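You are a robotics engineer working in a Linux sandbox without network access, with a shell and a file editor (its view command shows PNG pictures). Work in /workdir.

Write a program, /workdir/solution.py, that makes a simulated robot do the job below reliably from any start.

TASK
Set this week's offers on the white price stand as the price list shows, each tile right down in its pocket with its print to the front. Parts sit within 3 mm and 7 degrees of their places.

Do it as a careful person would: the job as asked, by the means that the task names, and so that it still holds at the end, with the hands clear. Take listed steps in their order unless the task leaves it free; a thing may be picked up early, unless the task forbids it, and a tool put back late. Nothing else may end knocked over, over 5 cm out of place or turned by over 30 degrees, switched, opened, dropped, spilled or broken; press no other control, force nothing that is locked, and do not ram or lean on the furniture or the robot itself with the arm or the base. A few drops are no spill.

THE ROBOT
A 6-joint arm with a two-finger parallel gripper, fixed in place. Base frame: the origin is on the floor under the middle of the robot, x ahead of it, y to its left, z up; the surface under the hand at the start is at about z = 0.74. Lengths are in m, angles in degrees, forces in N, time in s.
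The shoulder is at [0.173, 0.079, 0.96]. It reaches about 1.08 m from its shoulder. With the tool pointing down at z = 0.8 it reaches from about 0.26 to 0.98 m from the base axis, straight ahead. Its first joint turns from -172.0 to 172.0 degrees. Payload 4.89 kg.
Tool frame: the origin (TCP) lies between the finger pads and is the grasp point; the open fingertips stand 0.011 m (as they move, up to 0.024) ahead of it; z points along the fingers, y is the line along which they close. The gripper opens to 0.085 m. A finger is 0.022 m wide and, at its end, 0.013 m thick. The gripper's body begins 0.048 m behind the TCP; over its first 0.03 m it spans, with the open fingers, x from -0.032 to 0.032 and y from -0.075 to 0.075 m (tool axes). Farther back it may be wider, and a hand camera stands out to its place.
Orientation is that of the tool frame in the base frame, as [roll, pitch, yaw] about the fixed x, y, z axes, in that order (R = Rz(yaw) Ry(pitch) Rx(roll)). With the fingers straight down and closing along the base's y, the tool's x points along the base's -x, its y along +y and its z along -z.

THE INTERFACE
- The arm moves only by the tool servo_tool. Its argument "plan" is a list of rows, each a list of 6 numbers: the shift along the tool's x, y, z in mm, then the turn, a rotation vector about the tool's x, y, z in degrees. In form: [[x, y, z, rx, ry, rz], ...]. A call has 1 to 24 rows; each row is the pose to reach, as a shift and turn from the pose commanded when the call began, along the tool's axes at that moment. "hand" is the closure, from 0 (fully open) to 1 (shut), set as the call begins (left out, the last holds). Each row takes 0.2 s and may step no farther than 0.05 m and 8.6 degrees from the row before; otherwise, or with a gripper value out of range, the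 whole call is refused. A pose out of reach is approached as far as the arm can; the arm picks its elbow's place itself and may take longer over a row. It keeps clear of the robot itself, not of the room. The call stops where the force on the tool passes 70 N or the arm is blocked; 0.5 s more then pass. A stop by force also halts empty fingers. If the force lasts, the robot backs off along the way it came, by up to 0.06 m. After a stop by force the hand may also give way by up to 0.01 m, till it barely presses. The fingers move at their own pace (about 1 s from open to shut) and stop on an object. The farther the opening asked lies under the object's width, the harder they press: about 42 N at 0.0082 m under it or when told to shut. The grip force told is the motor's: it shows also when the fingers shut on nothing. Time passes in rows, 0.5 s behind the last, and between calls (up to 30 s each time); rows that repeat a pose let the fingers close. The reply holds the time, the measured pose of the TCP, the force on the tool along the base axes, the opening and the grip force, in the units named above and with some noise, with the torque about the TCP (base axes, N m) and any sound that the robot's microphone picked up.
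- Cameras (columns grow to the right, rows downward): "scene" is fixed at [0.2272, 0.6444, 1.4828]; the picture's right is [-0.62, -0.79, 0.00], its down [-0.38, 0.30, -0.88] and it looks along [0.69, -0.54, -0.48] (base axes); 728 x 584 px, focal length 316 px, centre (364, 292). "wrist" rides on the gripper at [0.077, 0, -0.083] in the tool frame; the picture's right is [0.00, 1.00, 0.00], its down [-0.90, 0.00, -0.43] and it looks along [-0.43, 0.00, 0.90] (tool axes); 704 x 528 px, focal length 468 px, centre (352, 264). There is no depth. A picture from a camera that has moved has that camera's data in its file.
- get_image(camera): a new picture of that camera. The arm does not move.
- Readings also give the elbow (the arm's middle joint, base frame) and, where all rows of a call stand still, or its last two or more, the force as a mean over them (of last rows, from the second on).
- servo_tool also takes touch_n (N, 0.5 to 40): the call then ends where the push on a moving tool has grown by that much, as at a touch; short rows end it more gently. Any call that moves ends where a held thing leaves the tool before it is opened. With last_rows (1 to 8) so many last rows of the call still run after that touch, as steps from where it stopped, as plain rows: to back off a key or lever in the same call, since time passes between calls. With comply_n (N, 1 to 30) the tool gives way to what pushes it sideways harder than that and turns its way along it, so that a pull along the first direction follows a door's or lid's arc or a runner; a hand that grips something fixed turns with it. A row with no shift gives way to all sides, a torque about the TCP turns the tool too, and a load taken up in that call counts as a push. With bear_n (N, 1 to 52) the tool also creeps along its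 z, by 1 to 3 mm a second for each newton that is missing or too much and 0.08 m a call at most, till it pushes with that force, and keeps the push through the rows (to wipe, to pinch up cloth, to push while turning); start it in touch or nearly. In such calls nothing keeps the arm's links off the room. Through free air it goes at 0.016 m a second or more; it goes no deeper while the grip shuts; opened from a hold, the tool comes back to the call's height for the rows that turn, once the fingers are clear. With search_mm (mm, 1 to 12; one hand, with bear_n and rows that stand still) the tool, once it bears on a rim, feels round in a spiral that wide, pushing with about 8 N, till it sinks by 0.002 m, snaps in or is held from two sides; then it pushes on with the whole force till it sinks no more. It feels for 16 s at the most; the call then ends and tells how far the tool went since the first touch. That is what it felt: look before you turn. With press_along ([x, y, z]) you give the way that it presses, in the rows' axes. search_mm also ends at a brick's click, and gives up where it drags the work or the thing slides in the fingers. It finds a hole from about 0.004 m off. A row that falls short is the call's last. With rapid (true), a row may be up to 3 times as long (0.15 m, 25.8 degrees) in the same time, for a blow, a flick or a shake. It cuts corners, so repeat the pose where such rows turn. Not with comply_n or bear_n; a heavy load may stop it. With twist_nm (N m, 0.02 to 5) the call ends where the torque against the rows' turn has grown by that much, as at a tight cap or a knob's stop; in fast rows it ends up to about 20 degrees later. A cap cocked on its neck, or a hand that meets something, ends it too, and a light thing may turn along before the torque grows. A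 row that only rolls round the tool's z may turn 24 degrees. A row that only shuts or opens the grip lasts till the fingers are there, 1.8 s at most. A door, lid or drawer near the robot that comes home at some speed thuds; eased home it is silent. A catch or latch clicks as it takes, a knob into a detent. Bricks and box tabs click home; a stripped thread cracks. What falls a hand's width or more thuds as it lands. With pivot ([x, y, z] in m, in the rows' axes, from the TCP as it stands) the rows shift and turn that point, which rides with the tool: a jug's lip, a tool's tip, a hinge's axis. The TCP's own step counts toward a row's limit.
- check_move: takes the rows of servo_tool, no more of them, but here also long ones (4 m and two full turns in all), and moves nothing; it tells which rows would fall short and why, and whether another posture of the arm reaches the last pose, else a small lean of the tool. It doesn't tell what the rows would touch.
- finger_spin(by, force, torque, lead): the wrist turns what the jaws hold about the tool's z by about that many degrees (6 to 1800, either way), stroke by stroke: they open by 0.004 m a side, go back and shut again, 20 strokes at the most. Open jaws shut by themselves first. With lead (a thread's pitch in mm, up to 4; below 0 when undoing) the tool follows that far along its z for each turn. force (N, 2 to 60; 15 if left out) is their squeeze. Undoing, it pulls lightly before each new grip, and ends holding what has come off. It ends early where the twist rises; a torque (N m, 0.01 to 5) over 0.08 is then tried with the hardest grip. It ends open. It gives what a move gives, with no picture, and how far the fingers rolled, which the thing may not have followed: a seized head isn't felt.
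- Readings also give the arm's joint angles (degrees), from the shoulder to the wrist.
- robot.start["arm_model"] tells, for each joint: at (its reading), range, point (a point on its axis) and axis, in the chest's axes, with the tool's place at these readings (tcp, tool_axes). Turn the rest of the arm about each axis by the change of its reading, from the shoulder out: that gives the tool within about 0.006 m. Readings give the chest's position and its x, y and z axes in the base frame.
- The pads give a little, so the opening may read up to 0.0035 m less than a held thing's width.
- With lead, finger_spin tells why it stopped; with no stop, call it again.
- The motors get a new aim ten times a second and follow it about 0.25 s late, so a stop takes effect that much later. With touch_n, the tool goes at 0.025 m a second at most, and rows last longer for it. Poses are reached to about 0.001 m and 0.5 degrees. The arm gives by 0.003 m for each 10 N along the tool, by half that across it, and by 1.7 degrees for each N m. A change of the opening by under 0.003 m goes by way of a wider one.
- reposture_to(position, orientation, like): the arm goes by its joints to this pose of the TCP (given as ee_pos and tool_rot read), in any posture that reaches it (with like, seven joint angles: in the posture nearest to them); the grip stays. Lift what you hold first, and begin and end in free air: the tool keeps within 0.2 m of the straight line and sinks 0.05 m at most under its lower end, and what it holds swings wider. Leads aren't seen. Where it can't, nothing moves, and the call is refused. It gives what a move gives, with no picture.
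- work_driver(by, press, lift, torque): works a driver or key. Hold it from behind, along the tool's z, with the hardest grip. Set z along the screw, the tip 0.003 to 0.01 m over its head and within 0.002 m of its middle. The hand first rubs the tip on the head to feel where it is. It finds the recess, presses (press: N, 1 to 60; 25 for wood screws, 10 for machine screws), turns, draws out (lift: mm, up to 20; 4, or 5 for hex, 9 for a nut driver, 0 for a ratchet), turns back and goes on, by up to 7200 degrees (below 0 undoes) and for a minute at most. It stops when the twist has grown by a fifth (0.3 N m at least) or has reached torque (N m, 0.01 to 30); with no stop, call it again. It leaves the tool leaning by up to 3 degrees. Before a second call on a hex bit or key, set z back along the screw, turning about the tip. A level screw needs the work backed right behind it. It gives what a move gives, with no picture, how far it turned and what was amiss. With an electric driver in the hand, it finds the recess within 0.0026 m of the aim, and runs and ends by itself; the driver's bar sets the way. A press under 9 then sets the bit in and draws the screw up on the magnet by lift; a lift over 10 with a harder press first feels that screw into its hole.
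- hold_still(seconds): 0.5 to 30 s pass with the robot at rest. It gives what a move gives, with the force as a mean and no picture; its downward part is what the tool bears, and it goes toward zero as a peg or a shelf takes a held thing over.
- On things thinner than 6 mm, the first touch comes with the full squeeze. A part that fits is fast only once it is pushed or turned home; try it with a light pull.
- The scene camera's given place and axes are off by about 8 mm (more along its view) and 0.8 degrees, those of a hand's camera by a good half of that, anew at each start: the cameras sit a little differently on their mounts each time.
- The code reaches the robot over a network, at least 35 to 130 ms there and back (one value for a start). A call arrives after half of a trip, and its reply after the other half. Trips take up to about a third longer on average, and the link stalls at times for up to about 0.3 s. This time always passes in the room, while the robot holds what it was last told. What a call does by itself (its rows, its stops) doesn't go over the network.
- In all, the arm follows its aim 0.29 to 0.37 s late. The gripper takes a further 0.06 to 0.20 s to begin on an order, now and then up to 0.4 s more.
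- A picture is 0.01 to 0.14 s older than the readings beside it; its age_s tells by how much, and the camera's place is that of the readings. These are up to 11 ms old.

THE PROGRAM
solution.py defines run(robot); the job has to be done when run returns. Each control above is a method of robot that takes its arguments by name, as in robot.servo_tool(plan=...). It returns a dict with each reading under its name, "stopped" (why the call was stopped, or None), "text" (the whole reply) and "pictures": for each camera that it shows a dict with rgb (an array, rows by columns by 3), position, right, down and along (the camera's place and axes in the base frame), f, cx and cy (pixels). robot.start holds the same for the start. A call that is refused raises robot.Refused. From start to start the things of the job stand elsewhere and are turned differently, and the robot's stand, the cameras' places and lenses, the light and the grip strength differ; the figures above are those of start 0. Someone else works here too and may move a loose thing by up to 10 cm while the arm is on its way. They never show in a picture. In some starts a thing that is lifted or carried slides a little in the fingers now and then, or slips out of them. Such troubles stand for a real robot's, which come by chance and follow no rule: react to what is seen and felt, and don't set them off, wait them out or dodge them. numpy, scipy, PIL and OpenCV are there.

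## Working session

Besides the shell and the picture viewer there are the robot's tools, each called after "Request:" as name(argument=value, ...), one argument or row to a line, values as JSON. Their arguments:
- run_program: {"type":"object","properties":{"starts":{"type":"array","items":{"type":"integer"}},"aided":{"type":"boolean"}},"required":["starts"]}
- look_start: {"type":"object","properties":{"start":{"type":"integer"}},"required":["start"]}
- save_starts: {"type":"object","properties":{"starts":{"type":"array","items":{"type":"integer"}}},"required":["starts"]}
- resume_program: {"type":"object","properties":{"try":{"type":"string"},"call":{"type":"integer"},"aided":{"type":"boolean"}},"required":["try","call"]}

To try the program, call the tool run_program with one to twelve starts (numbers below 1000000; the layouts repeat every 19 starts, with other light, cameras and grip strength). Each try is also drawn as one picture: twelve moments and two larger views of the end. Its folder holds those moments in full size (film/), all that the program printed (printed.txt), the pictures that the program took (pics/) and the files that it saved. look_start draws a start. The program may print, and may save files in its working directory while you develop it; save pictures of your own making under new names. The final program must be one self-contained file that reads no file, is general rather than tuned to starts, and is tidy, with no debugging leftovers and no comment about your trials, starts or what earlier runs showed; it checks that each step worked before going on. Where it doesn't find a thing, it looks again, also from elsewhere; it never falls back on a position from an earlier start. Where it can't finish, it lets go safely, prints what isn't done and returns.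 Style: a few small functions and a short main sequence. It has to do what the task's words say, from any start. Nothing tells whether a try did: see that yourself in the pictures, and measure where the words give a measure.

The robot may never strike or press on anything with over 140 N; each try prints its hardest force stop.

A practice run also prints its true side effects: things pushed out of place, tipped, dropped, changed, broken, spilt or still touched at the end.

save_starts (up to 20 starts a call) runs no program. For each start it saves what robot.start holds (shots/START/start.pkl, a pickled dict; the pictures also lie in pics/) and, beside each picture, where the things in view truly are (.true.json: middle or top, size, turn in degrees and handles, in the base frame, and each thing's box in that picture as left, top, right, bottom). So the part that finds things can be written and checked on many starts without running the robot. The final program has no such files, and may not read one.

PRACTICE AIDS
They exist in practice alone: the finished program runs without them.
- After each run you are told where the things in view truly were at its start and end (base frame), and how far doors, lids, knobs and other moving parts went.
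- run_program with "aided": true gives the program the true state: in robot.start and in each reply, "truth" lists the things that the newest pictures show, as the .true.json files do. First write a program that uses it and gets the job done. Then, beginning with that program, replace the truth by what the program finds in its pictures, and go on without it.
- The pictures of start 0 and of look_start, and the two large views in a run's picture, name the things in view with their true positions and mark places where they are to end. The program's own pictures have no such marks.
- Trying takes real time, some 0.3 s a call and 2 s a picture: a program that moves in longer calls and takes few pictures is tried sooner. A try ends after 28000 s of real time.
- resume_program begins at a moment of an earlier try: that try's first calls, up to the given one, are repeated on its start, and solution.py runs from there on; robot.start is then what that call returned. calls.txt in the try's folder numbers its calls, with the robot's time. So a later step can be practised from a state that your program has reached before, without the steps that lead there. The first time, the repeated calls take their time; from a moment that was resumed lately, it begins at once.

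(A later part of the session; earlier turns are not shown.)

```bash
cd /workdir; ls; ls dev runs; wc -l dev/*.py; cat dev/main.py
```

```text
dev
pics
runs
shots
solution.py
start0
summ.py
dev:
aided1.py
aided2.py
base.py
core.py
drops.py
exp1.py
exp2.py
exp3.py
geo.py
logs.py
main.py
main_v1.py
mk_holds.py
mont.py
poses.pkl
rec.py
rect.py
say.py
st.py
t1.py
t10.py
t11.py
t12.py
t13.py
t14.py
t15.py
t16.py
t17.py
t18.py
t2.py
t3.py
t4.py
t5.py
t6.py
t7.py
t8.py
t9.py
wrap.py

runs:
002_start4
003_start13
004_start0
005_start0
005_start1
005_start14
006_start0
007_start3
008_start0
008_start2
008_start4
009_start13
010_start0
011_start1
012_start1
012_start10
012_start3
012_start5
012_start6
012_start7
012_start8
012_start9
013_start11
013_start12
014_start12
014_start15
014_start16
014_start17
014_start18
014_start19
014_start20
014_start21
014_start22
014_start23
014_start24
014_start25
015_start16
015_start24
016_start18
016_start19
016_start24
016_start25
017_start26
017_start27
017_start28
017_start29
017_start30
017_start42
018_start29
019_start1
019_start20
020_start0
020_start11
020_start13
020_start2
020_start3
020_start4
020_start5
020_start7
   329 dev/aided1.py
    87 dev/aided2.py
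    43 dev/base.py
   251 dev/core.py
    20 dev/drops.py
    23 dev/exp1.py
    40 dev/exp2.py
    32 dev/exp3.py
    89 dev/geo.py
    17 dev/logs.py
   618 dev/main.py
   577 dev/main_v1.py
    14 dev/mk_holds.py
    11 dev/mont.py
   141 dev/rec.py
    19 dev/rect.py
     8 dev/say.py
    12 dev/st.py
    17 dev/t1.py
    30 dev/t10.py
     6 dev/t11.py
    10 dev/t12.py
    16 dev/t13.py
    20 dev/t14.py
    39 dev/t15.py
    10 dev/t16.py
    13 dev/t17.py
    17 dev/t18.py
    15 dev/t2.py
    10 dev/t3.py
    47 dev/t4.py
    15 dev/t5.py
    51 dev/t6.py
    31 dev/t7.py
    17 dev/t8.py
    18 dev/t9.py
    69 dev/wrap.py
  2782 total
"""Sets the offers of the price list on the white stand. Lengths are in mm, angles in degrees.

Racks and tiles have frames with x to the right as seen from the front, y to the back and z up.
"""
import cv2
import numpy as np
from numpy.linalg import inv, norm
from scipy import fft, ndimage
from scipy.optimize import differential_evolution, least_squares, linear_sum_assignment
from scipy.spatial.transform import Rotation

TABLE_Z, TRAVEL_Z = 740.0, 1030.0
TREAD, RISE, FIRST_RISE = 50.0, 42.0, 26.0
POCKET_BACK, POCKET_DEPTH, THICK = 14.0, 14.0, 8.0
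DIGIT, PLATE, HEADER = (34.0, 56.0), (96.0, 56.0), (170.0, 66.0)
GRIP_DEPTH = 22.0


class Trouble(Exception):
    """A step did not work."""


# Geometry

def frame(position=(0, 0, 0), turn=(0, 0, 0)):
    pose = np.eye(4)
    pose[:3, :3] = Rotation.from_rotvec(turn, degrees=True).as_matrix()
    pose[:3, 3] = position
    return pose


def apply(pose, points):
    return np.asarray(points) @ pose[:3, :3].T + pose[:3, 3]


def offset(a, b):
    """Shift and rotation vector that lead from pose a to pose b, in a's axes."""
    d = inv(a) @ b
    return np.r_[d[:3, 3], Rotation.from_matrix(d[:3, :3]).as_rotvec(degrees=True)]


def raised(pose, by):
    return frame((0, 0, by)) @ pose


def aloft(pose):
    return raised(pose, TRAVEL_Z - pose[2, 3])


def downward(position, heading, tilt=0):
    return frame(position, (0, 0, heading)) @ frame(turn=(180, 0, 0)) @ frame(turn=(0, -tilt, 0))


def wrist_angle(pose):
    """Roughly the angle of the arm's last joint when the tool is at this pose."""
    return (np.degrees(np.arctan2(pose[1, 3], pose[0, 3]) - np.arctan2(pose[0, 1], -pose[1, 1])) - 17) % 360 - 180


def rim(x0, x1, y0, y1, z):
    corners = [(x0, y0, z), (x1, y0, z), (x1, y1, z), (x0, y1, z)]
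    return list(zip(corners, corners[1:] + corners[:1]))


def sample(edges, pitch):
    """Points along the edges, with the edges' directions."""
    points, tangents = [], []
    for a, b in np.array(edges, float):
        length = norm(b - a)
        steps = np.linspace(2, length - 2, max(2, int(length / pitch)))
        points.append(a + np.outer(steps, b - a) / length)
        tangents.append(np.tile((b - a) / length, (len(steps), 1)))
    return np.vstack(points), np.vstack(tangents)


def first_hit(eye, points, solids):
    """The share of the way from the eye to each point that is free. A solid is a pose with a list of boxes."""
    share = np.full(len(points), np.inf)
    for pose, boxes in solids:
        boxes, origin = np.array(boxes, float)[:, None], apply(inv(pose), eye)
        ray = apply(inv(pose), points) - origin + 1e-9
        t0, t1 = (boxes[..., 0, :] + 0.3 - origin) / ray, (boxes[..., 1, :] - 0.3 - origin) / ray
        near, far = np.minimum(t0, t1).max(2), np.maximum(t0, t1).min(2)
        share = np.minimum(share, np.where((near < far) & (far > 0), near, np.inf).min(0))
    return share


# Models

def fingertip(opening):
    return 24 - 13 * (opening / 85) ** 2


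def finger_boxes(opening):
    w, tip = opening / 2, fingertip(opening)
    left = [((-12, w, -60), (12, w + 19, tip + 2)), ((-18, w, -60), (18, w + 38, tip - 33)), ((-22, w, -70), (22, 78, tip - 48))]
    return left + [((a[0], -b[1], a[2]), (b[0], -a[1], b[2])) for a, b in left]


def tile_box(size, margin=0):
    x, y = size[0] / 2 + margin, THICK / 2 + margin
    return (-x, -y, -margin), (x, y, size[1] + margin)


def print_grid(size):
    """Points on the part of a tile's front that shows above its pocket."""
    x, z = np.meshgrid(np.arange(2 - size[0] / 2, size[0] / 2 - 2, 0.4), np.arange(size[1] - 2, POCKET_DEPTH + 1, -0.4))
    return np.dstack([x, np.full_like(x, -THICK / 2), z])


class Rack:
    """A stepped block with pockets. A pocket is (step, x, size of its tile)."""

    def __init__(self, name, half_width, steps, pockets, full):
        self.name, self.half_width, self.steps, self.pockets = name, half_width, steps, pockets
        self.filled = set(pockets) if full else set()
        self.pose = None

    def foot(self, pocket):
        step, x, _ = pocket
        return np.array([x, (step - self.steps / 2) * TREAD + POCKET_BACK, FIRST_RISE + step * RISE - POCKET_DEPTH])

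    def seat(self, pocket):
        return self.pose @ frame(self.foot(pocket))

    def shape(self):
        edges, boxes, w = [], [], self.half_width
        for step in range(self.steps):
            y, z, last = (step - self.steps / 2) * TREAD, FIRST_RISE + step * RISE, step == self.steps - 1
            boxes.append(((-w, y, 0), (w, y + TREAD, z)))
            edges += [edge for i, edge in enumerate(rim(-w, w, y, y + TREAD, z)) if i != 2 or last]
            edges += [((x, y, max(0, z - RISE)), (x, y, z)) for x in (-w, w)]
            if last:
                edges += [((x, y + TREAD, 0), (x, y + TREAD, z)) for x in (-w, w)]
            elif self.name == 'stand':  # the fixed decimal point and currency sign
                boxes += [((57, y + 12, z), (67, y + 16, z + 14)), ((115, y + 12, z), (140, y + 16, z + 32))]
        for pocket in self.pockets:
            (x, y, z), (width, height) = self.foot(pocket), pocket[2]
            x0, x1, y0, y1 = x - width / 2, x + width / 2, y - THICK / 2, y + THICK / 2
            if pocket in self.filled:
                boxes.append(((x0, y0, z), (x1, y1, z + height)))
                top = rim(x0, x1, y0, y1, z + height)
                edges += top + [(a, (*a[:2], z + POCKET_DEPTH)) for a, _ in top]
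            elif self.name == 'stand':
                edges += rim(x0 - 1.1, x1 + 1.1, y0 - 1.1, y1 + 1.1, z + POCKET_DEPTH)
        return (*sample(edges, 3), boxes)


def make_racks():
    line = ((-86.5, PLATE), (33.5, DIGIT), (89.5, DIGIT))
    stand = [(3, 0, HEADER), (0, -8.5, DIGIT)] + [(step, x, size) for step in range(3) for x, size in line]
    digits = [(step, x, DIGIT) for step in range(2) for x in range(-90, 91, 45)]
    names = [(2, 0, HEADER)] + [(step, x, PLATE) for step in range(2) for x in (-55, 55)]
    return (Rack('stand', 143.5, 4, stand, False), Rack('digit holder', 116, 2, digits, True),
            Rack('name holder', 114, 3, names, True))


class Tile:
    """A tile with its print as first seen, the pocket where it stands and the one where it belongs."""

    def __init__(self, rack, pocket, shot):
        self.rack, self.pocket, self.size, self.goal = rack, pocket, pocket[2], None
        self.face = shot.face(rack.seat(pocket), self.size)
        self.colour = shot.colour_along(rack.seat(pocket), self.size[0] / 2 - 3, 0, self.size[1])

    def __str__(self):
        kind = {DIGIT: 'digit', PLATE: 'nameplate', HEADER: 'header'}[self.size]
        return f'the {kind} for step {self.goal[0] + 1}, {self.goal[1]:+.0f} mm from the middle'

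    def shape(self):
        """The outline as it shows, a little inside the rounded edges."""
        (x0, y0, z0), (x1, y1, z1) = box = tile_box(self.size, -0.2)
        top, bottom = rim(x0, x1, y0, y1, z1), rim(x0, x1, y0, y1, z0)
        return (*sample(top + bottom + [(a[0], b[0]) for a, b in zip(top, bottom)], 2), [box])


class Scene:
    """What is known to stand on the table."""

    def __init__(self):
        self.stand, *self.holders = self.racks = make_racks()
        self.white = self.price_list = None

    def solids(self):
        table = self.stand.pose, [((-2000, -2000, -50), (2000, 2000, 0))]
        return [table, self.price_list] + [(rack.pose, rack.shape()[2]) for rack in self.racks]

    def coloured(self):
        return [self.price_list] + [(rack.seat(p), [tile_box(p[2], 1.5)]) for rack in self.racks for p in rack.filled]


# Pictures

def camera_frame(picture):
    pose = frame(np.array(picture['position']) * 1000)
    pose[:3, :3] = Rotation.from_matrix(np.column_stack([picture[k] for k in ('right', 'down', 'along')])).as_matrix()
    return pose


class Shot:
    """A picture of the hand camera, with the tool's pose and the solids that block the view."""

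    def __init__(self, picture, tool, mount, blinds):
        self.rgb = cv2.GaussianBlur(picture['rgb'].astype('f4'), (0, 0), 0.6)
        self.f, self.centre = picture['f'], np.array([picture['cx'], picture['cy']]) - 0.5
        self.tool, self.mount, self.blinds = tool, mount, blinds

    @property
    def eye(self):
        return apply(self.tool, self.mount[:3, 3])

    def project(self, points):
        q = apply(inv(self.tool @ self.mount), points)
        return q[..., :2] / np.maximum(q[..., 2:], 1) * self.f + self.centre

    def unproject(self, pixels):
        """The points that the pixels show at a depth of one."""
        return apply(self.tool @ self.mount, np.c_[(pixels - self.centre) / self.f, np.ones(len(pixels))])

    def sees(self, points, solids=()):
        q = self.project(points)
        inside = (q > 6).all(1) & (q < np.array(self.rgb.shape[1::-1]) - 7).all(1)
        return inside & (first_hit(self.eye, points, [*self.blinds, *solids]) > 1)

    def colours(self, pixels):
        return cv2.remap(self.rgb, pixels.astype('f4'), None, cv2.INTER_CUBIC, borderMode=cv2.BORDER_REPLICATE)

    def colour_along(self, pose, half_width, y, z):
        line = np.linspace((-half_width, y, z), (half_width, y, z), 30)
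        return np.median(self.colours(self.project(apply(pose, line[None]))), axis=(0, 1))

    def face(self, pose, size):
        """The printed part of a tile, seen square on."""
        return self.colours(self.project(apply(pose, print_grid(size))))

    def edges(self, pose, shape, radius, solids):
        """Model points, the picture's edges near them, their normals, and how many points should show."""
        points, tangents, boxes = shape
        keep = self.sees(apply(pose, points), [(pose, boxes), *solids])
        points, q = points[keep], self.project(apply(pose, points[keep]))
        if not keep.any():
            return points, q, q, 0
        t = self.project(apply(pose, points + tangents[keep])) - q
        t /= norm(t, axis=1, keepdims=True) + 1e-9
        n, s = t[:, ::-1] * [1, -1], np.arange(-radius - 1.5, radius + 1.6, 0.5)
        profile = np.mean([self.colours((q + t * k)[:, None] + n[:, None] * s[:, None]) for k in (-1.5, -0.5, 0.5, 1.5)], 0)
        slope, s = norm(profile[:, 2:] - profile[:, :-2], axis=2), s[2:-2]
        a, b, c = slope[:, :-2], slope[:, 1:-1], slope[:, 2:]
        peaks = np.sqrt(b) * ((b > a) & (b >= c) & (b > 3)) * np.exp(-0.5 * (s / radius) ** 2)
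        best = np.arange(len(q)), peaks.argmax(1)
        shift = s[best[1]] + 0.25 * (a - c)[best] / np.minimum((a - 2 * b + c)[best], -1e-6)
        found = peaks[best] > 0
        return points[found], (q + n * shift[:, None])[found], n[found], len(q)


def fit(shots, shape, place, start, slack, radii, solids=()):
    """The numbers x that lay the shape at place(x) on the pictures' edges, and the share of it that fits."""
    def misses(x):
        pose = place(x)
        return np.concatenate([((shot.project(apply(pose, p)) - q) * n).sum(1) for shot, (p, q, n, _) in zip(shots, matches)])

    def costs(x):
        scaled = misses(x) * 4 / radius
        return np.r_[np.sign(scaled) * np.sqrt(np.log1p(scaled ** 2)) * radius / 4, x / slack]

    x = np.array(start, float)
    for radius in radii:
        matches = [shot.edges(place(x), shape, radius, solids) for shot in shots]
        if len(misses(x)) < 15:
            return x, 0.0
        x = least_squares(costs, x, max_nfev=12).x
    return x, (abs(misses(x)) < 0.8).sum() / sum(match[3] for match in matches)


def fit_rack(rack, shots, guess, radii=(5, 3, 2)):
    def place(x):
        return guess @ frame((x[0], x[1], 0), (0, 0, x[2]))
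    x, quality = fit(shots, rack.shape(), place, np.zeros(3), 100, radii)
    return place(x), quality


def fit_tile(tile, shots, guess, pivot, starts, slack, solids=(), radii=(4, 2, 2)):
    def place(x):
        return guess @ frame(pivot + x[:3], x[3:]) @ frame(-np.array(pivot))
    x, quality = max((fit(shots, tile.shape(), place, x, slack, radii, solids) for x in starts), key=lambda f: f[1])
    return place(x), quality


def edge_map(shots, corner, cells, cell, z):
    """Spectrum of the pictures' edge directions, mapped onto the level plane at height z."""
    grid = np.dstack([*(np.indices(cells) * cell + np.reshape(corner, (2, 1, 1))), np.full(cells, z)])
    total, count = 0, 1e-6
    for shot in shots:
        soft = np.sqrt(cv2.GaussianBlur(shot.rgb, (0, 0), 1))
        dx, dy = np.gradient(cv2.remap(soft, shot.project(grid).astype('f4'), None, cv2.INTER_LINEAR), axis=(0, 1))
        edge = ((dx + 1j * dy) ** 2).sum(2)
        seen = shot.sees(grid[::4, ::4].reshape(-1, 3)).reshape(cells[0] // 4, -1).repeat(4, 0).repeat(4, 1)
        total, count = total + seen * edge / (abs(edge) + 0.2), count + seen
    return fft.fft2(total / count)


def search_rack(rack, shots, table_z, corner=(250, -950), cells=(240, 480), cell=3.0):
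    """The pose, anywhere on the table, at which the rack's level edges match best."""
    points, tangents, boxes = rack.shape()
    keep = (tangents[:, 2] == 0) & (first_hit((0, 0, 2000), points, [(frame(), boxes)]) > 1)
    points, tangents, weights = points[keep], tangents[keep], 1 + 2 * abs(tangents[keep, 1])
    maps = {z: edge_map(shots, corner, cells, cell, table_z + z) for z in set(points[:, 2])}
    peaks = []
    for angle in range(0, 360, 3):
        turn = frame(turn=(0, 0, angle))
        at, t, score = np.rint(apply(turn, points) / cell).astype(int), apply(turn, tangents), 0
        for z, spectrum in maps.items():
            template, level = np.zeros(cells, 'c8'), points[:, 2] == z
            template[at[level, 0], at[level, 1]] = -(weights * (t[:, 0] + 1j * t[:, 1]) ** 2)[level]
            score = score + spectrum * fft.fft2(template).conj()
        score = fft.ifft2(score).real
        score = cv2.GaussianBlur(score, (0, 0), 0.7) - cv2.GaussianBlur(score, (0, 0), 3)
        x, y = np.array(np.unravel_index(score.argmax(), cells)) * cell + corner
        peaks.append((score.max(), frame((x, y, table_z)) @ turn))
    fits = []
    for score, guess in sorted(peaks, key=lambda peak: -peak[0])[:8]:
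        nearest = min(shots, key=lambda shot: norm(shot.project(guess[:3, 3]) - shot.centre))
        pose, quality = fit_rack(rack, [nearest], guess)
        fits.append((score * (quality + 0.3), pose))
    return max(fits, key=lambda f: f[0])[1]


# The arm

class Arm:
    """Keeps track of the commanded pose, of the camera's mount and of the tile in the fingers."""

    def __init__(self, robot):
        self.robot, self.state = robot, robot.start
        self.aim = self.pose
        self.mount = self.given_mount = inv(self.pose) @ camera_frame(robot.start['pictures']['wrist'])
        self.tile = self.hold = None

    @property
    def pose(self):
        pose = frame(np.array(self.state['ee_pos']) * 1000)
        pose[:3, :3] = Rotation.from_euler('xyz', self.state['tool_rot'], degrees=True).as_matrix()
        return pose

    @property
    def opening(self):
        return self.state['gripper_width'] * 1000

    def move(self, goal, step=35, **options):
        """Goes straight to the goal; tells whether it got there without a stop."""
        while True:
            way = offset(self.aim, goal)
            if abs(wrist_angle(goal) - wrist_angle(self.aim) - way[5]) > 180:
                way[3:] *= 1 - 360 / norm(way[3:])
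            count = int(max(norm(way[:3]) / step, norm(way[3:]) / 8)) + 1
            rows = [way * k / count for k in range(1, count + 1)][:23]
            self.state = self.robot.servo_tool(plan=[row.tolist() for row in rows + rows[-1:]], **options)
            done = rows[-1]
            if self.state['stopped']:
                done = done * np.clip(offset(self.aim, self.pose) @ done / (done @ done + 1e-9), 0, 1)
            self.aim = self.aim @ frame(done[:3], done[3:])
            lag = offset(self.aim, self.pose)
            if norm(lag[:3]) > 8 or norm(lag[3:]) > 2 or 'measured one' in self.state['text']:
                self.aim = self.pose
            if self.tile and self.opening < THICK - 4:
                self.tile = None
                raise Trouble('it slipped out of the fingers')
            if count <= 23 or self.state['stopped']:
                return not self.state['stopped']

    def ease(self, goal):
        """Comes down slowly on the goal, taking the arm's steady offset out of the commanded pose."""
        for height, step in ((6, 5), (0, 2.5)):
            if not self.move(raised(goal, height), step=step, touch_n=4):
                raise Trouble('something was in the way')
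            self.aim[:3, 3] += 0.4 * (self.pose - self.aim)[:3, 3]

    def grip(self, opening):
        self.state = self.robot.servo_tool(plan=[[0] * 6] * 2, hand=1 - opening / 85)

    def shot(self):
        picture = self.robot.get_image(camera='wrist')['pictures']['wrist']
        tool = camera_frame(picture) @ inv(self.given_mount)
        blinds = [(tool, finger_boxes(self.opening))]
        if self.tile:
            width, height = self.tile.size
            blinds.append((tool @ self.hold, [((-width / 2 - 2, -6, -10), (width / 2 + 2, 6, height + 2))]))
        return Shot(picture, tool, self.mount, blinds)

    def look_at(self, target, distance, heading, tilt=0):
        goal = downward((0, 0, 0), heading, tilt)
        goal[:3, 3] = target - apply(goal @ self.mount, (0, 0, distance))
        self.move(goal)
        return self.shot()

    def look_at_front(self, rack, tilt=20):
        heading = np.degrees(np.arctan2(rack.pose[1, 0], rack.pose[0, 0])) - 90
        return self.look_at(apply(rack.pose, (0, 0, 20 * rack.steps + 20)), 260 + 25 * rack.steps, heading, tilt)

    def surveys(self):
        """Sweeps of pictures over the table, each from other places."""
        for x, shift, z in ((530, 0, 1135), (450, 130, 1180), (580, -130, 1180)):
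            shots = []
            for y in sorted((-550, -220, 110), key=lambda y: y * np.sign(-220 - self.aim[1, 3])):
                self.move(downward((x, y + shift, z), 180, -10))
                shots.append(self.shot())
            yield shots


# Finding the racks

def calibrate(arm, stand):
    """Fits the stand's pose and the camera's mount to pictures from all round."""
    views = (350, 180, 15), (350, 230, 0), (310, 160, -20), (350, 110, 0), (350, 50, 0)
    shots = [arm.look_at(apply(stand.pose, (0, 0, 90)), *view) for view in views]

    def place(x):
        for shot in shots:
            shot.mount = arm.given_mount @ frame(x[:3], x[3:6])
        return stand.pose @ frame(x[6:9], (0, 0, x[9]))
    x, quality = fit(shots, stand.shape(), place, np.zeros(10), 100, (24, 24, 14, 14, 10, 6, 4, 2, 2))
    if quality > 0.8:
        stand.pose, arm.mount = place(x), shots[0].mount
    return quality > 0.8


def find_stand(arm, stand):
    for shots in arm.surveys():
        stand.pose = search_rack(stand, shots, TABLE_Z)
        if calibrate(arm, stand):
            for shot in shots:
                shot.mount = arm.mount
            return shots
    raise Trouble('the stand was not found')


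def find_rack(arm, rack, table_z, first=None):
    """Searches the table for the rack and confirms it with a picture from its front."""
    sweeps = arm.surveys()
    while shots := first or next(sweeps, None):
        first, rack.pose = None, search_rack(rack, shots, table_z)
        arm.move(raised(aloft(downward(rack.pose[:3, 3], 180)), 30))
        shot = arm.look_at_front(rack)
        rack.pose, quality = fit_rack(rack, [shot], rack.pose)
        if quality > 0.6:
            return shot
    raise Trouble(f'the {rack.name} was not found')


def track(arm, rack, view):
    """Goes to the pose view() and measures the rack from there; searches for it if it has been moved."""
    for least in (0.5 if arm.tile else 0.65, 0.45, 0.4):
        arm.move(view())
        pose, quality = fit_rack(rack, [arm.shot()], rack.pose)
        if quality > least:
            rack.pose = pose
            return
        find_rack(arm, rack, rack.pose[2, 3])
    raise Trouble(f'the {rack.name} could not be measured')


# Reading the list

def hsv(rgb):
    return cv2.cvtColor(np.float32(rgb).reshape(-1, 1, 3), cv2.COLOR_RGB2HSV).reshape(np.shape(rgb))


def hue_gap(a, b):
    return abs((hsv(a)[..., 0] - hsv(b)[..., 0] + 180) % 360 - 180)


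def unit(patch):
    patch = np.ravel(patch) - np.mean(patch)
    return patch / (norm(patch) + 1e-9)


def glyphs(patch):
    """The tall dark marks of a patch from left to right, each as a unit vector."""
    light = patch[..., :2].mean(2)
    _, labels, boxes, _ = cv2.connectedComponentsWithStats(np.uint8(light < 0.62 * np.percentile(light, 70)))
    marks = []
    for label in 1 + np.argsort(boxes[1:, 0]):
        x, y, w, h, _ = boxes[label]
        if 0.5 < h / len(patch) < 0.97 and w > 0.25 * h:
            mark = cv2.resize(np.float32(labels[y:y + h, x:x + w] == label), (20, 28), interpolation=cv2.INTER_AREA)
            marks.append(unit(cv2.GaussianBlur(mark, (0, 0), 1)))
    return marks


def list_lines(shot, yellow):
    """The list's lines from the bottom up: the colour behind the name, and the digits of the price."""
    rgb = np.ascontiguousarray(shot.rgb[::-1, ::-1])
    cells = (hue_gap(rgb, yellow) < 12) & (hsv(rgb)[..., 1] > 0.45) & (rgb.max(2) > 60)
    lines = []
    for contour in cv2.findContours(np.uint8(cells), cv2.RETR_EXTERNAL, cv2.CHAIN_APPROX_SIMPLE)[0]:
        hull = cv2.convexHull(contour)
        quad = cv2.approxPolyDP(hull, 0.02 * cv2.arcLength(hull, True), True)[:, 0]
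        if len(quad) == 4 and cv2.contourArea(contour) > max(2000, 0.85 * cv2.contourArea(hull)):
            quad = np.float32(sorted(quad, key=lambda p: np.arctan2(*(p - quad.mean(0))[::-1])))
            square = np.float32([(330, 0), (630, 0), (630, 100), (330, 100)])
            line = cv2.warpPerspective(rgb, cv2.getPerspectiveTransform(quad, square), (630, 100))
            if len(marks := glyphs(line[2:-2, 335:-5])) > 1:
                lines.append((quad[0, 1], np.median(line[8:-8, 50:290], axis=(0, 1)), marks))
    return [line[1:] for line in sorted(lines, key=lambda line: -line[0])]


def assign(lines, tiles, stand):
    """Gives each listed tile its pocket on the stand; tells whether the whole list was matched."""
    digits, plates, headers = ([tile for tile in tiles if tile.size == size] for size in (DIGIT, PLATE, HEADER))
    slots = [sorted(p for p in stand.pockets if p[0] == step) for step in range(stand.steps)]
    if [1 + len(marks) for _, marks in lines] != [len(row) for row in slots[:-1]]:
        return False
    unlike = np.array([[1 - max((mark @ other for other in glyphs(tile.face)), default=0) for tile in digits]
                       for _, marks in lines for mark in marks])
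    gaps = np.array([[hue_gap(colour, tile.colour) for tile in plates] for colour, _ in lines])
    by_digit, by_plate = linear_sum_assignment(unlike), linear_sum_assignment(gaps)
    if unlike[by_digit].max() > 0.2 or gaps[by_plate].max() > 35:
        return False
    chosen = [digits[i] for i in by_digit[1]] + headers + [plates[i] for i in by_plate[1]]
    for tile, pocket in zip(chosen, [p for row in slots for p in row[1:]] + slots[-1] + [row[0] for row in slots[:-1]]):
        tile.goal = pocket
    return chosen


def read_list(arm, tiles, stand):
    """The tiles that the list asks for, in the order in which the hand has room for them."""
    yellow = np.median([tile.colour for tile in tiles if tile.size == DIGIT], 0)
    for x, y in ((900, -400), (850, -250), (850, -550), (950, -100), (950, -400), (900, 150)):
        if chosen := assign(list_lines(arm.look_at(np.array([x, y, 950]), 560, 180, 30), yellow), tiles, stand):
            return chosen
    raise Trouble('the price list could not be read')


# Moving a tile

def top_grasp(tile):
    """The tool's pose in the frame of an upright tile."""
    return downward((0, 0, tile.size[1] - GRIP_DEPTH + fingertip(THICK)), 180)


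def pick(arm, tile):
    rack, (step, x, _) = tile.rack, tile.pocket
    crowded = any(p[0] == step + 1 and abs(p[1] - x) < p[2][0] / 2 + 40 for p in rack.filled)
    arm.grip(12.5 if crowded else 18)
    track(arm, rack, lambda: aloft(rack.seat(tile.pocket) @ top_grasp(tile)))
    seat = rack.seat(tile.pocket)
    grasp = seat @ top_grasp(tile)
    arm.ease(raised(grasp, GRIP_DEPTH + 3))
    if not arm.move(grasp, step=3, touch_n=3):
        raise Trouble('the fingers met something on the way down')
    arm.grip(0)
    x, _, z = offset(arm.pose, seat)[:3]
    arm.tile, arm.hold = tile, frame((x, 0, z)) @ frame(turn=offset(grasp, seat)[3:])
    rack.filled.discard(tile.pocket)
    tile.rack = tile.pocket = None
    arm.move(raised(grasp, POCKET_DEPTH + 6), step=7)
    arm.move(aloft(arm.aim))


def feel_in(arm, seat):
    """Lowers the held tile to the floor of a pocket."""
    def at(x, y, z):
        return seat @ frame((x, y, z)) @ inv(arm.hold)

    def height():
        return offset(seat, arm.pose @ arm.hold)[2]

    for x, y, clear in ((0, 0, 18), (-0.9, 0, 3), (0, 0.8, 3), (0.9, 0, 3), (0, -0.8, 3)):
        # Resting on the pocket's front lip levels the tile and shows how far it has slid in the fingers.
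        arm.ease(at(0, -5, POCKET_DEPTH + clear))
        if arm.move(at(0, -5, POCKET_DEPTH - 8), step=1.3, touch_n=12):
            raise Trouble('the pocket was not felt')
        arm.hold = frame((0, 0, height() - POCKET_DEPTH)) @ arm.hold
        arm.move(at(0, -5, POCKET_DEPTH + 8))
        arm.ease(at(x, y, POCKET_DEPTH + 2.5))
        arm.move(at(x, y, -3), step=1.3, touch_n=9)
        if height() < 2:
            return
        arm.move(at(x, y, POCKET_DEPTH + 8), step=7)
    raise Trouble('it did not go into the pocket')


def place(arm, rack, pocket):
    track(arm, rack, lambda: aloft(rack.seat(pocket) @ inv(arm.hold)))
    feel_in(arm, rack.seat(pocket))
    tile, arm.tile = arm.tile, None
    arm.grip(13)
    tile.rack, tile.pocket = rack, pocket
    rack.filled.add(pocket)
    arm.move(raised(arm.aim, GRIP_DEPTH + 4), step=5)
    arm.move(aloft(arm.aim))


def set_tile(arm, tile, stand):
    for _ in range(4):
        try:
            if not arm.tile:
                if not tile.rack:
                    return
                pick(arm, tile)
            place(arm, stand, tile.goal)
            return
        except Trouble as trouble:
            report(arm, tile, trouble)
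            arm.move(aloft(arm.aim))


def run(robot):
    arm = Arm(robot)
    stand, *holders = make_racks()
    arm.move(raised(arm.aim, 80))
    shots, tiles = find_stand(arm, stand), []
    for rack in holders:
        shot = find_rack(arm, rack, stand.pose[2, 3], shots)
        tiles += [Tile(rack, pocket, shot) for pocket in rack.pockets]
    for tile in read_list(arm, tiles, stand):
        set_tile(arm, tile, stand)
    arm.grip(85)
    arm.look_at_front(stand)
```

```bash
cd /workdir; cat dev/rec.py; echo ------; cat dev/wrap.py; echo ------; cat dev/exp3.py; echo -----; cat dev/t18.py; echo ----; cat dev/t15.py
```

```text
from main import *
WOOD_HUE = 23


def witness(shot, tile, scene):
    """A function that tells for points in space if the picture shows the tile's colour there: 1, -1, or 0 if it can't tell."""
    hue, saturation, light = hsv((cv2.GaussianBlur(shot.rgb, (0, 0), 1)[::2, ::2] / scene.white) ** 2.2).transpose(2, 0, 1)
    own = hsv((tile.colour / scene.white) ** 2.2)[0]
    match = (abs(wrap(hue - own)) < min(18, abs(wrap(own - WOOD_HUE)) / 3)) & (saturation > 0.35) & (light > 0.01)
    rays = shot.unproject(2 * np.argwhere(np.ones_like(match))[:, ::-1])
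    free, known = (first_hit(shot.eye, rays, solids).reshape(match.shape) for solids in (scene.solids() + shot.blinds, scene.coloured()))
    verdict = np.where(match, 0, -0.7)
    patches = np.uint8(ndimage.binary_opening(match & np.isinf(known), np.ones((2, 2))))
    for contour in cv2.findContours(patches, cv2.RETR_EXTERNAL, cv2.CHAIN_APPROX_SIMPLE)[0]:
        cv2.fillConvexPoly(verdict, cv2.convexHull(contour), 1)
    free[[0, -1]] = free[:, [0, -1]] = 0

    def vote(points):
        u, v = np.clip(np.rint(shot.project(points) / 2), 0, np.array(match.shape[::-1]) - 1).astype(int).T
        return (verdict[v, u] * (apply(inv(shot.tool @ shot.mount), points)[..., 2].T < free[v, u])).T
    vote.verdict = verdict
    return vote


def wrap(angle):
    return (angle + 180) % 360 - 180


def likeliest(tile, votes, spot):
    grid = np.mgrid[-200:200:4, -200:200:4, 0:220:4].T + (spot[0], spot[1], TABLE_Z)
    score = ndimage.gaussian_filter(np.maximum(sum(vote(grid) for vote in votes) - 1, 0).astype(float), tile.size[0] / 20)
    score *= np.exp(-(norm((grid - spot)[..., :2], axis=-1) / 200) ** 2)
    return grid.reshape(-1, 3)[score.argmax()], score.max()


def fit_loose(tile, shots, votes, spot, solids):
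    """The pose of a tile near the spot, first by its colour and then by its edges, and the share of them that fits."""
    half = np.array([tile.size[0], THICK, tile.size[1]]) / 2
    lattice = np.mgrid[-1:1:14j, -1:1:2j, -1:1:14j].reshape(3, -1) * (half[:, None] - 0.5)

    def cost(x):
        turns = Rotation.from_rotvec(x[3:].T, degrees=True).as_matrix()
        points = (turns @ lattice).swapaxes(1, 2) + spot + x[:3].T[:, None]
        return -sum(vote(points).mean(1) * (abs((shot.eye - spot) @ turns) @ (1 / half)) for shot, vote in zip(shots, votes))

    def place(x):
        return frame(spot + x[:3], x[3:]) @ frame((0, 0, -half[2]))
    bounds = [(-half.max() - 5, half.max() + 5)] * 3 + [(-120, 120)] * 3
    fits = []
    for _ in range(4):
        rough = differential_evolution(cost, bounds, strategy='rand1bin', maxiter=150, popsize=12, mutation=(0.3, 0.7), recombination=0.9,
                                       polish=False, vectorized=True, updating='deferred').x
        fits += [fit(shots, tile.shape(), place, rough + np.random.normal(0, 1.5, 6), 1e4, (radius, 4, 2, 2), solids) for radius in (4, 6, 8)]
    x, quality = max(fits, key=lambda f: f[1])
    return [(place(x), quality, np.mean([f[1] > quality - .03 for f in fits]) * 100, cost(x[:, None])[0])]


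def likeness(tile, pose, shot, solids=()):
    """How well the picture shows the tile's print at this pose, from -1 to 1."""
    seen = shot.sees(apply(pose, print_grid(tile.size)[::3, ::3].reshape(-1, 3)), [(pose, [tile_box(tile.size)]), *solids])
    a, b = (cv2.GaussianBlur(face[..., 1], (0, 0), 2.5)[::3, ::3].ravel() for face in (tile.face, shot.face(pose, tile.size)))
    return unit(a[seen]) @ unit(b[seen]) if seen.mean() > 0.4 else 0


def flips(tile):
    middle = frame((0, 0, tile.size[1] / 2))
    return [middle @ frame(turn=turn) @ inv(middle) for turn in [(0, 0, 0), *np.eye(3) * 180]]


def clearance(poses, boxes, solids):
    """For each pose, a lower bound of the gap between the boxes that it carries and the solids."""
    gaps = np.full(len(poses), np.inf)
    middle, half = np.mean(boxes, 1).T, np.ptp(boxes, axis=1).T / 2
    for base, others in solids:
        turn, shift = np.split((inv(base) @ poses)[:, :3], [3], 2)
        axes = np.hstack([turn.swapaxes(1, 2), turn * 0 + np.eye(3)] + [np.cross(axis, turn.swapaxes(1, 2)) for axis in np.eye(3)])
        at, radius = axes @ (turn @ middle + shift), abs(axes @ turn) @ half
        for other in others:
            apart = abs(at - axes @ np.mean(other, 0)[:, None]) - radius - abs(axes) @ np.ptp(other, axis=0)[:, None] / 2
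            gaps = np.minimum(gaps, apart.max(1).min(1))
    return gaps


def hand_boxes(width):
    """The fingers opened round this width; then the palm, body, camera and wrist."""
    w, tip = width / 2 + 3, fingertip(width)
    left = [((-11, w, -200), (11, w + 13, tip)), ((-18, w, -200), (18, w + 38, tip - 29.5))]
    rest = [((-20, -w, -200), (20, w, tip - 40)), ((-38, -w - 42, -200), (38, w + 42, -48)),
            ((0, -45, -200), (105, 45, -62)), ((-65, -65, -330), (65, 65, -150))]
    return left + [((a[0], -b[1], a[2]), (b[0], -a[1], b[2])) for a, b in left] + rest


def pinches(tile, axis, count=30000):
    """Random grasps that close along one of the tile's axes, as tool poses in its frame, and the pads' area on the tile."""
    low, high = np.array(tile_box(tile.size))
    tip, along = fingertip((high - low)[axis]), np.eye(3)[axis]
    grasps = np.tile(np.eye(4), (count, 1, 1))
    z = np.cross(along, np.random.normal(size=(count, 3)))
    z /= norm(z, axis=1, keepdims=True)
    y = along * np.random.choice((-1, 1), (count, 1))
    grasps[:, :3, :3] = np.dstack([np.cross(y, z), y, z])
    on_tile = np.where(along, (low + high) / 2, np.random.uniform(low, high, (count, 3)))
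    on_pad = np.random.uniform((-10, 0, tip - 12), (10, 0, tip), (count, 3))
    grasps[:, :3, 3] = on_tile - np.einsum('nij,nj->ni', grasps[:, :3, :3], on_pad)
    pad = (grasps @ np.mgrid[-10:11:2, :1, tip - 29:tip:2, 1:2].reshape(4, -1))[:, :3].swapaxes(1, 2)
    return grasps, 4 * ((pad > low) & (pad < high)).all(2).sum(1)


def stances(tile):
    """The ways in which a tile can stand in a wide pocket, each with the number of quarter turns it is from upright."""
    for angle, quarters in ((0, 0), (90, 1), (-90, 1), (180, 2)):
        for facing in (0, 180):
            turn = frame(turn=(0, 0, facing)) @ frame(turn=(0, angle, 0)) @ frame((0, 0, -tile.size[1] / 2))
            yield quarters, raised(turn, tile.size[1 - quarters % 2] / 2)


def ease_of(poses, width, solids):
    """How well the hand fits at each pose: above zero where it is possible."""
    lean = np.degrees(np.arccos(-poses[:, 2, 2].clip(-1, 1)))
    score = np.minimum((62 - lean) / 25, 1) * (abs(wrist_angle(poses.transpose(1, 2, 0))) < 150)
    score[score > 0] *= np.minimum(clearance(poses[score > 0], hand_boxes(width), solids) - 0.5, 5) / 5
    return np.maximum(score, 0)


def plans(tile, pose, sure, scene):
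    solids = scene.solids()
    stops = [(0, scene.stand, tile.goal, frame())] * sure
    stops += [(1 + quarters * sure, rack, pocket, stance) for rack in scene.racks for pocket in set(rack.pockets) - rack.filled
              if pocket[2] == HEADER for quarters, stance in stances(tile)]
    found = []
    for axis, width in enumerate((tile.size[0], THICK, tile.size[1])):
        if width < 75:
            grasps, area = pinches(tile, axis)
            score = np.clip((area - 20) / 200, 0, 1) * ease_of(pose @ grasps, width, solids)
            score[score > 0] *= clearance(grasps[score > 0], hand_boxes(width)[4:], [(frame(), [tile_box(tile.size)])]) > 0
            best = np.argsort(-score)[:2000]
            grasps, score = grasps[best], score[best]
            for left, rack, pocket, stance in stops:
                both = score * ease_of(rack.seat(pocket) @ stance @ grasps, width, solids)
                found += [(both[i] / 8 ** left, left, both[i], area[best[i]], width, grasps[i], rack, pocket, stance) for i in np.argsort(-both)[:3] if both[i] > 0]
    return sorted(found, key=lambda plan: -plan[0])
------


import pickle, time, traceback
OUT, LOG = [], []
def say(*a):
    OUT.append(' '.join(str(np.round(x, 2)) if isinstance(x, (np.ndarray, float)) else str(x) for x in a))
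class Spy:
    def __init__(self, robot): self.r, self.start, self.Refused, self.n = robot, robot.start, robot.Refused, 0
    def __getattr__(self, k):
        def call(**kw):
            self.n += 1
            r = getattr(self.r, k)(**kw)
            if k == 'get_image': self.last = r
            elif r.get('stopped') and 'as much as was asked' not in r['stopped']: say('  stop', self.n, r['stopped'][:90], np.array(r['force']))
            return r
        return call
_shot = Arm.shot
def shot(self):
    s = _shot(self); r = self.robot.last; p = dict(r['pictures']['wrist'])
    LOG.append(dict(picture=p, tool=s.tool, mount=s.mount, opening=self.opening, truth={t['name']: t for t in r.get('truth', [])}, hold=self.hold if self.tile else None, call=self.robot.n,
                    racks=[(k.pose, set(k.filled)) for k in RACKS]))
    return s
Arm.shot = shot
RACKS = []
_make = make_racks
def make_racks():
    RACKS[:] = _make(); return RACKS
def traced(name, show):
    f = globals()[name]
    def g(*a, **k):
        r = f(*a, **k)
        t = show(a, r)
        if t is not None: say(' ', name, len(LOG) - 1, *t)
        return r
    globals()[name] = g
traced('fit_rack', lambda a, r: (a[0].name[:5], offset(a[2], r[0])[[0, 1, 5]], float(r[1])) if a[1][0].tool[2, 3] < 1125 else None)
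traced('fit_tile', lambda a, r: (offset(a[2], r[0]), float(r[1])))
traced('calibrate', lambda a, r: (r, offset(a[0].given_mount, a[0].mount)))
traced('search_rack', lambda a, r: (a[0].name, r[:3, 3]))
traced('pick', lambda a, r: (a[1],))
_move = Arm.move
FEEL = []
def move(self, goal, step=35, **o):
    r = _move(self, goal, step, **o)
    if FEEL and o.get('touch_n', 0) > 8:
        say('   ', 'LIP' if o['touch_n'] > 10 else 'PUSH', self.tile.size[0], r, offset(FEEL[0], self.pose @ self.hold), 'call', self.robot.n)
    return r
Arm.move = move
_feel = feel_in
def feel_in(arm, seat, *a):
    FEEL[:] = [seat]
    try: return _feel(arm, seat, *a)
    finally: FEEL[:] = []
def report(arm, tile, trouble):
    print('TROUBLE', tile, trouble, arm.robot.n, np.round(arm.pose[:3, 3])); say('TROUBLE', tile, trouble, arm.robot.n)
    if not arm.tile and not tile.rack:
        p = arm.pose[:3, 3].copy(); arm.move(aloft(arm.aim)); arm.grip(85)
        for d in ((0, 0), (0, 0)):
            for v in ((380, 180, -20), (380, 110, 0), (380, 250, 0)): arm.look_at(np.r_[p[:2], 780], *v)
            break
        arm.move(raised(aloft(downward(p, 180)), 30))
_run = run
def run(robot):
    np.set_printoptions(suppress=True, linewidth=200)
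    try: _run(Spy(robot))
    finally:
        open('out.txt', 'w').write('\n'.join(OUT))
        for r in LOG: r['picture']['rgb'] = cv2.imencode('.png', r['picture']['rgb'])[1]
        pickle.dump(LOG, open('log.pkl', 'wb'))
------

import random
VIEWS = (180, -25), (180, 15), (115, 10), (45, 15), (245, 10), (315, 15)
DROPS = []
def set_tile(arm, tile, stand, _set=set_tile):
    if not DROPS: random.seed(int(arm.mount[0, 3] * 1e6)); DROPS.append(random.random() < .5)
    DROPS.append(not DROPS[-1])
    if not DROPS[-1]: return _set(arm, tile, stand)
    home = apply(tile.rack.seat(tile.pocket), (0, 0, 28)); src = tile.rack.seat(tile.pocket)
    try: pick(arm, tile)
    except Trouble as t:
        say('skip', t); arm.move(aloft(arm.aim)); return
    things = LOG[-1]['truth']; name = min(things, key=lambda n: norm(np.array(things[n]['centre']) * 1000 - home))
    dst = stand.seat(tile.goal) @ inv(arm.hold); u = random.random()
    arm.tile = None; on = arm.aim
    if u < .25: kind = 'lift'; arm.move(raised(src @ inv(arm.hold), random.uniform(20, 160))); on = raised(arm.aim, 40)
    elif u < .5:
        kind = 'way'; w = offset(arm.aim, aloft(dst)); f = random.uniform(0, .8); arm.move(arm.aim @ frame(w[:3] * f, w[3:] * f)); on = aloft(dst)
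    else:
        kind = 'down'; arm.move(aloft(dst)); track(arm, stand, lambda: aloft(dst)); dst = stand.seat(tile.goal) @ inv(arm.hold)
        arm.move(raised(dst @ frame((random.gauss(0, 1), random.gauss(0, 1.5), 0)), random.uniform(20, max(30, TRAVEL_Z - dst[2, 3])))); on = arm.aim
    p = arm.pose[:3, 3].copy()
    arm.move(on, hand=1 - 12.5 / 85); arm.move(aloft(arm.aim)); arm.grip(85)
    arm.look_at(np.r_[p[:2], 780], 430, 180, -25); first = len(LOG) - 1
    t = LOG[-1]['truth'].get(name) or {x['name']: x for x in arm.robot.get_image(camera='scene')['truth']}.get(name)
    say('DROP', first, name, kind, p, t and (t['centre'], t['yaw'], t['tilt']))
    LOG[first]['drop'] = dict(name=name, kind=kind, at=p, truth=t, size=tile.size, face=tile.face, colour=tile.colour, goal=tile.goal)
    if t and t['centre'][2] > .7 and t['centre'][0] < .76:
        c = np.array(t['centre']) * 1000 + np.random.randn(3) * 12; c[2] = max(c[2], 810)
        for v in VIEWS: arm.look_at(c, 350, *v)
        LOG[first]['drop']['views'] = list(range(first + 1, len(LOG)))
    arm.move(raised(aloft(downward(arm.aim[:3, 3], 180)), 60))
-----
from t15 import *
P=pickle.load(open('/workdir/dev/poses.pkl','rb'))
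def lean(p): return np.degrees(np.arccos(-p[2,2]))
def go(k):
    sc,tile,d,shots=setup(k);pose,lk=P[k];t=time.time();out=f"{k} {d['name'][:10]:10} tilt {d['truth']['tilt']:2}"
    sure=bool(lk>.65)
    for _ in range(4):
        F=plans(tile,pose,sure,sc)
        if not F: out+=' NONE';break
        _,left,s,area,w,g,rack,pocket,st=F[0]
        out+=f" | w{w:.0f} a{area} s{s:.2f} {lean(pose@g):.0f}>{lean(rack.seat(pocket)@st@g):.0f} left{left}"
        if left==0: break
        pose,sure=rack.seat(pocket)@st,True
    return out+f' t{time.time()-t:.0f}'
if __name__=='__main__':
    K=[int(a) for a in sys.argv[1].split(',')] if len(sys.argv)>1 else sorted(P)
    print('\n'.join(mp.Pool(2).map(go,K,1)))
----
import os; os.environ['OMP_NUM_THREADS']='1';os.environ['OPENBLAS_NUM_THREADS']='1'
from drops import *
from rec import *
import time, multiprocessing as mp
cv2.setNumThreads(0)
D=all_drops();EXTRA=[]
def setup(k):
    n,i,L=D[k];d=L[i]['drop']
    sc=Scene();sc.stand,*sc.holders=sc.racks=racks(L[i])
    t=[x['truth']['price list'] for x in L if 'price list' in x['truth']][0]
    sc.price_list=(frame(np.array(t['centre'])*1000,(0,0,t['yaw']))@frame((9,-86.5,-117.5),(-35.6,0,0)),[((-225,-15,-120),(210,40,310))])
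    for j in range(k):
        if D[j][0]==n and D[j][2][D[j][1]]['drop']['truth']['centre'][2]>.7:
            e=D[j][2][D[j][1]]['drop'];EXTRA.append((frame(np.array(e['truth']['centre'])*1000),[((-24,-24,-26),(24,24,29))])) if e['size']==DIGIT==d['size'] and norm(np.subtract(e['truth']['centre'],d['truth']['centre']))>.06 else 0
    ex=list(EXTRA);EXTRA.clear();col=sc.coloured;sc.coloured=lambda:col()+ex
    s=shot(L[3]);sc.white=np.median(s.colours(s.project(apply(sc.stand.pose,[[(x,85,152) for x in range(-120,120,10)]])))[0],0)
    tile=Tile.__new__(Tile);tile.size,tile.face,tile.colour,tile.goal=d['size'],d['face'],d['colour'],d['goal']
    for j,rk in ((8,1),(9,2)):
        rack=racks(L[10])[rk];s=shot(L[j])
        for p in rack.pockets:
            T=Tile(rack,p,s)
            if T.size==tile.size and unit(T.face[...,1])@unit(tile.face[...,1])>.97: tile.colour=T.colour
    return sc,tile,d,[shot(L[v]) for v in d.get('views',[])]
def one(k):
    sc,tile,d,shots=setup(k)
    if not shots: return None
    t0=time.time();c=np.array(d['truth']['centre'])*1000
    votes=[witness(s,tile,sc) for s in shots];t1=time.time()
    spot,score=likeliest(tile,votes,np.r_[c[:2],800]);t2=time.time()
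    F=fit_loose(tile,shots,votes,spot,sc.solids());t3=time.time()
    pose=min(F,key=lambda f:f[3]*(f[1]+.3))[0]
    lk=[max(likeness(tile,pose@S,s,sc.solids()) for s in shots) for S in flips(tile)]
    txt=f"{k} {d['name'][:10]:10} spot {norm(spot-c):3.0f} {score:.1f} | "+' '.join(f"e{norm(apply(f[0],(0,0,tile.size[1]/2))-c):.1f} q{f[1]:.2f} {f[2]:.0f}/{f[3]:.0f} |" for f in F)+f" {np.sort(lk)[::-1][:2]}"+(f" t {t1-t0:.0f} {t2-t1:.0f} {t3-t2:.0f} {time.time()-t3:.0f}" if k<2 else '')
    return k,txt,pose@flips(tile)[int(np.argmax(lk))],max(lk)
if __name__=='__main__':
    K=[int(a) for a in sys.argv[1].split(',')] if len(sys.argv)>1 else range(len(D))
    R=[r for r in mp.Pool(min(8,os.cpu_count())).map(one,K,1) if r]
    for r in R: print(r[1])
    if len(sys.argv)==1: pickle.dump({r[0]:r[2:] for r in R},open('/workdir/dev/poses.pkl','wb'))
```

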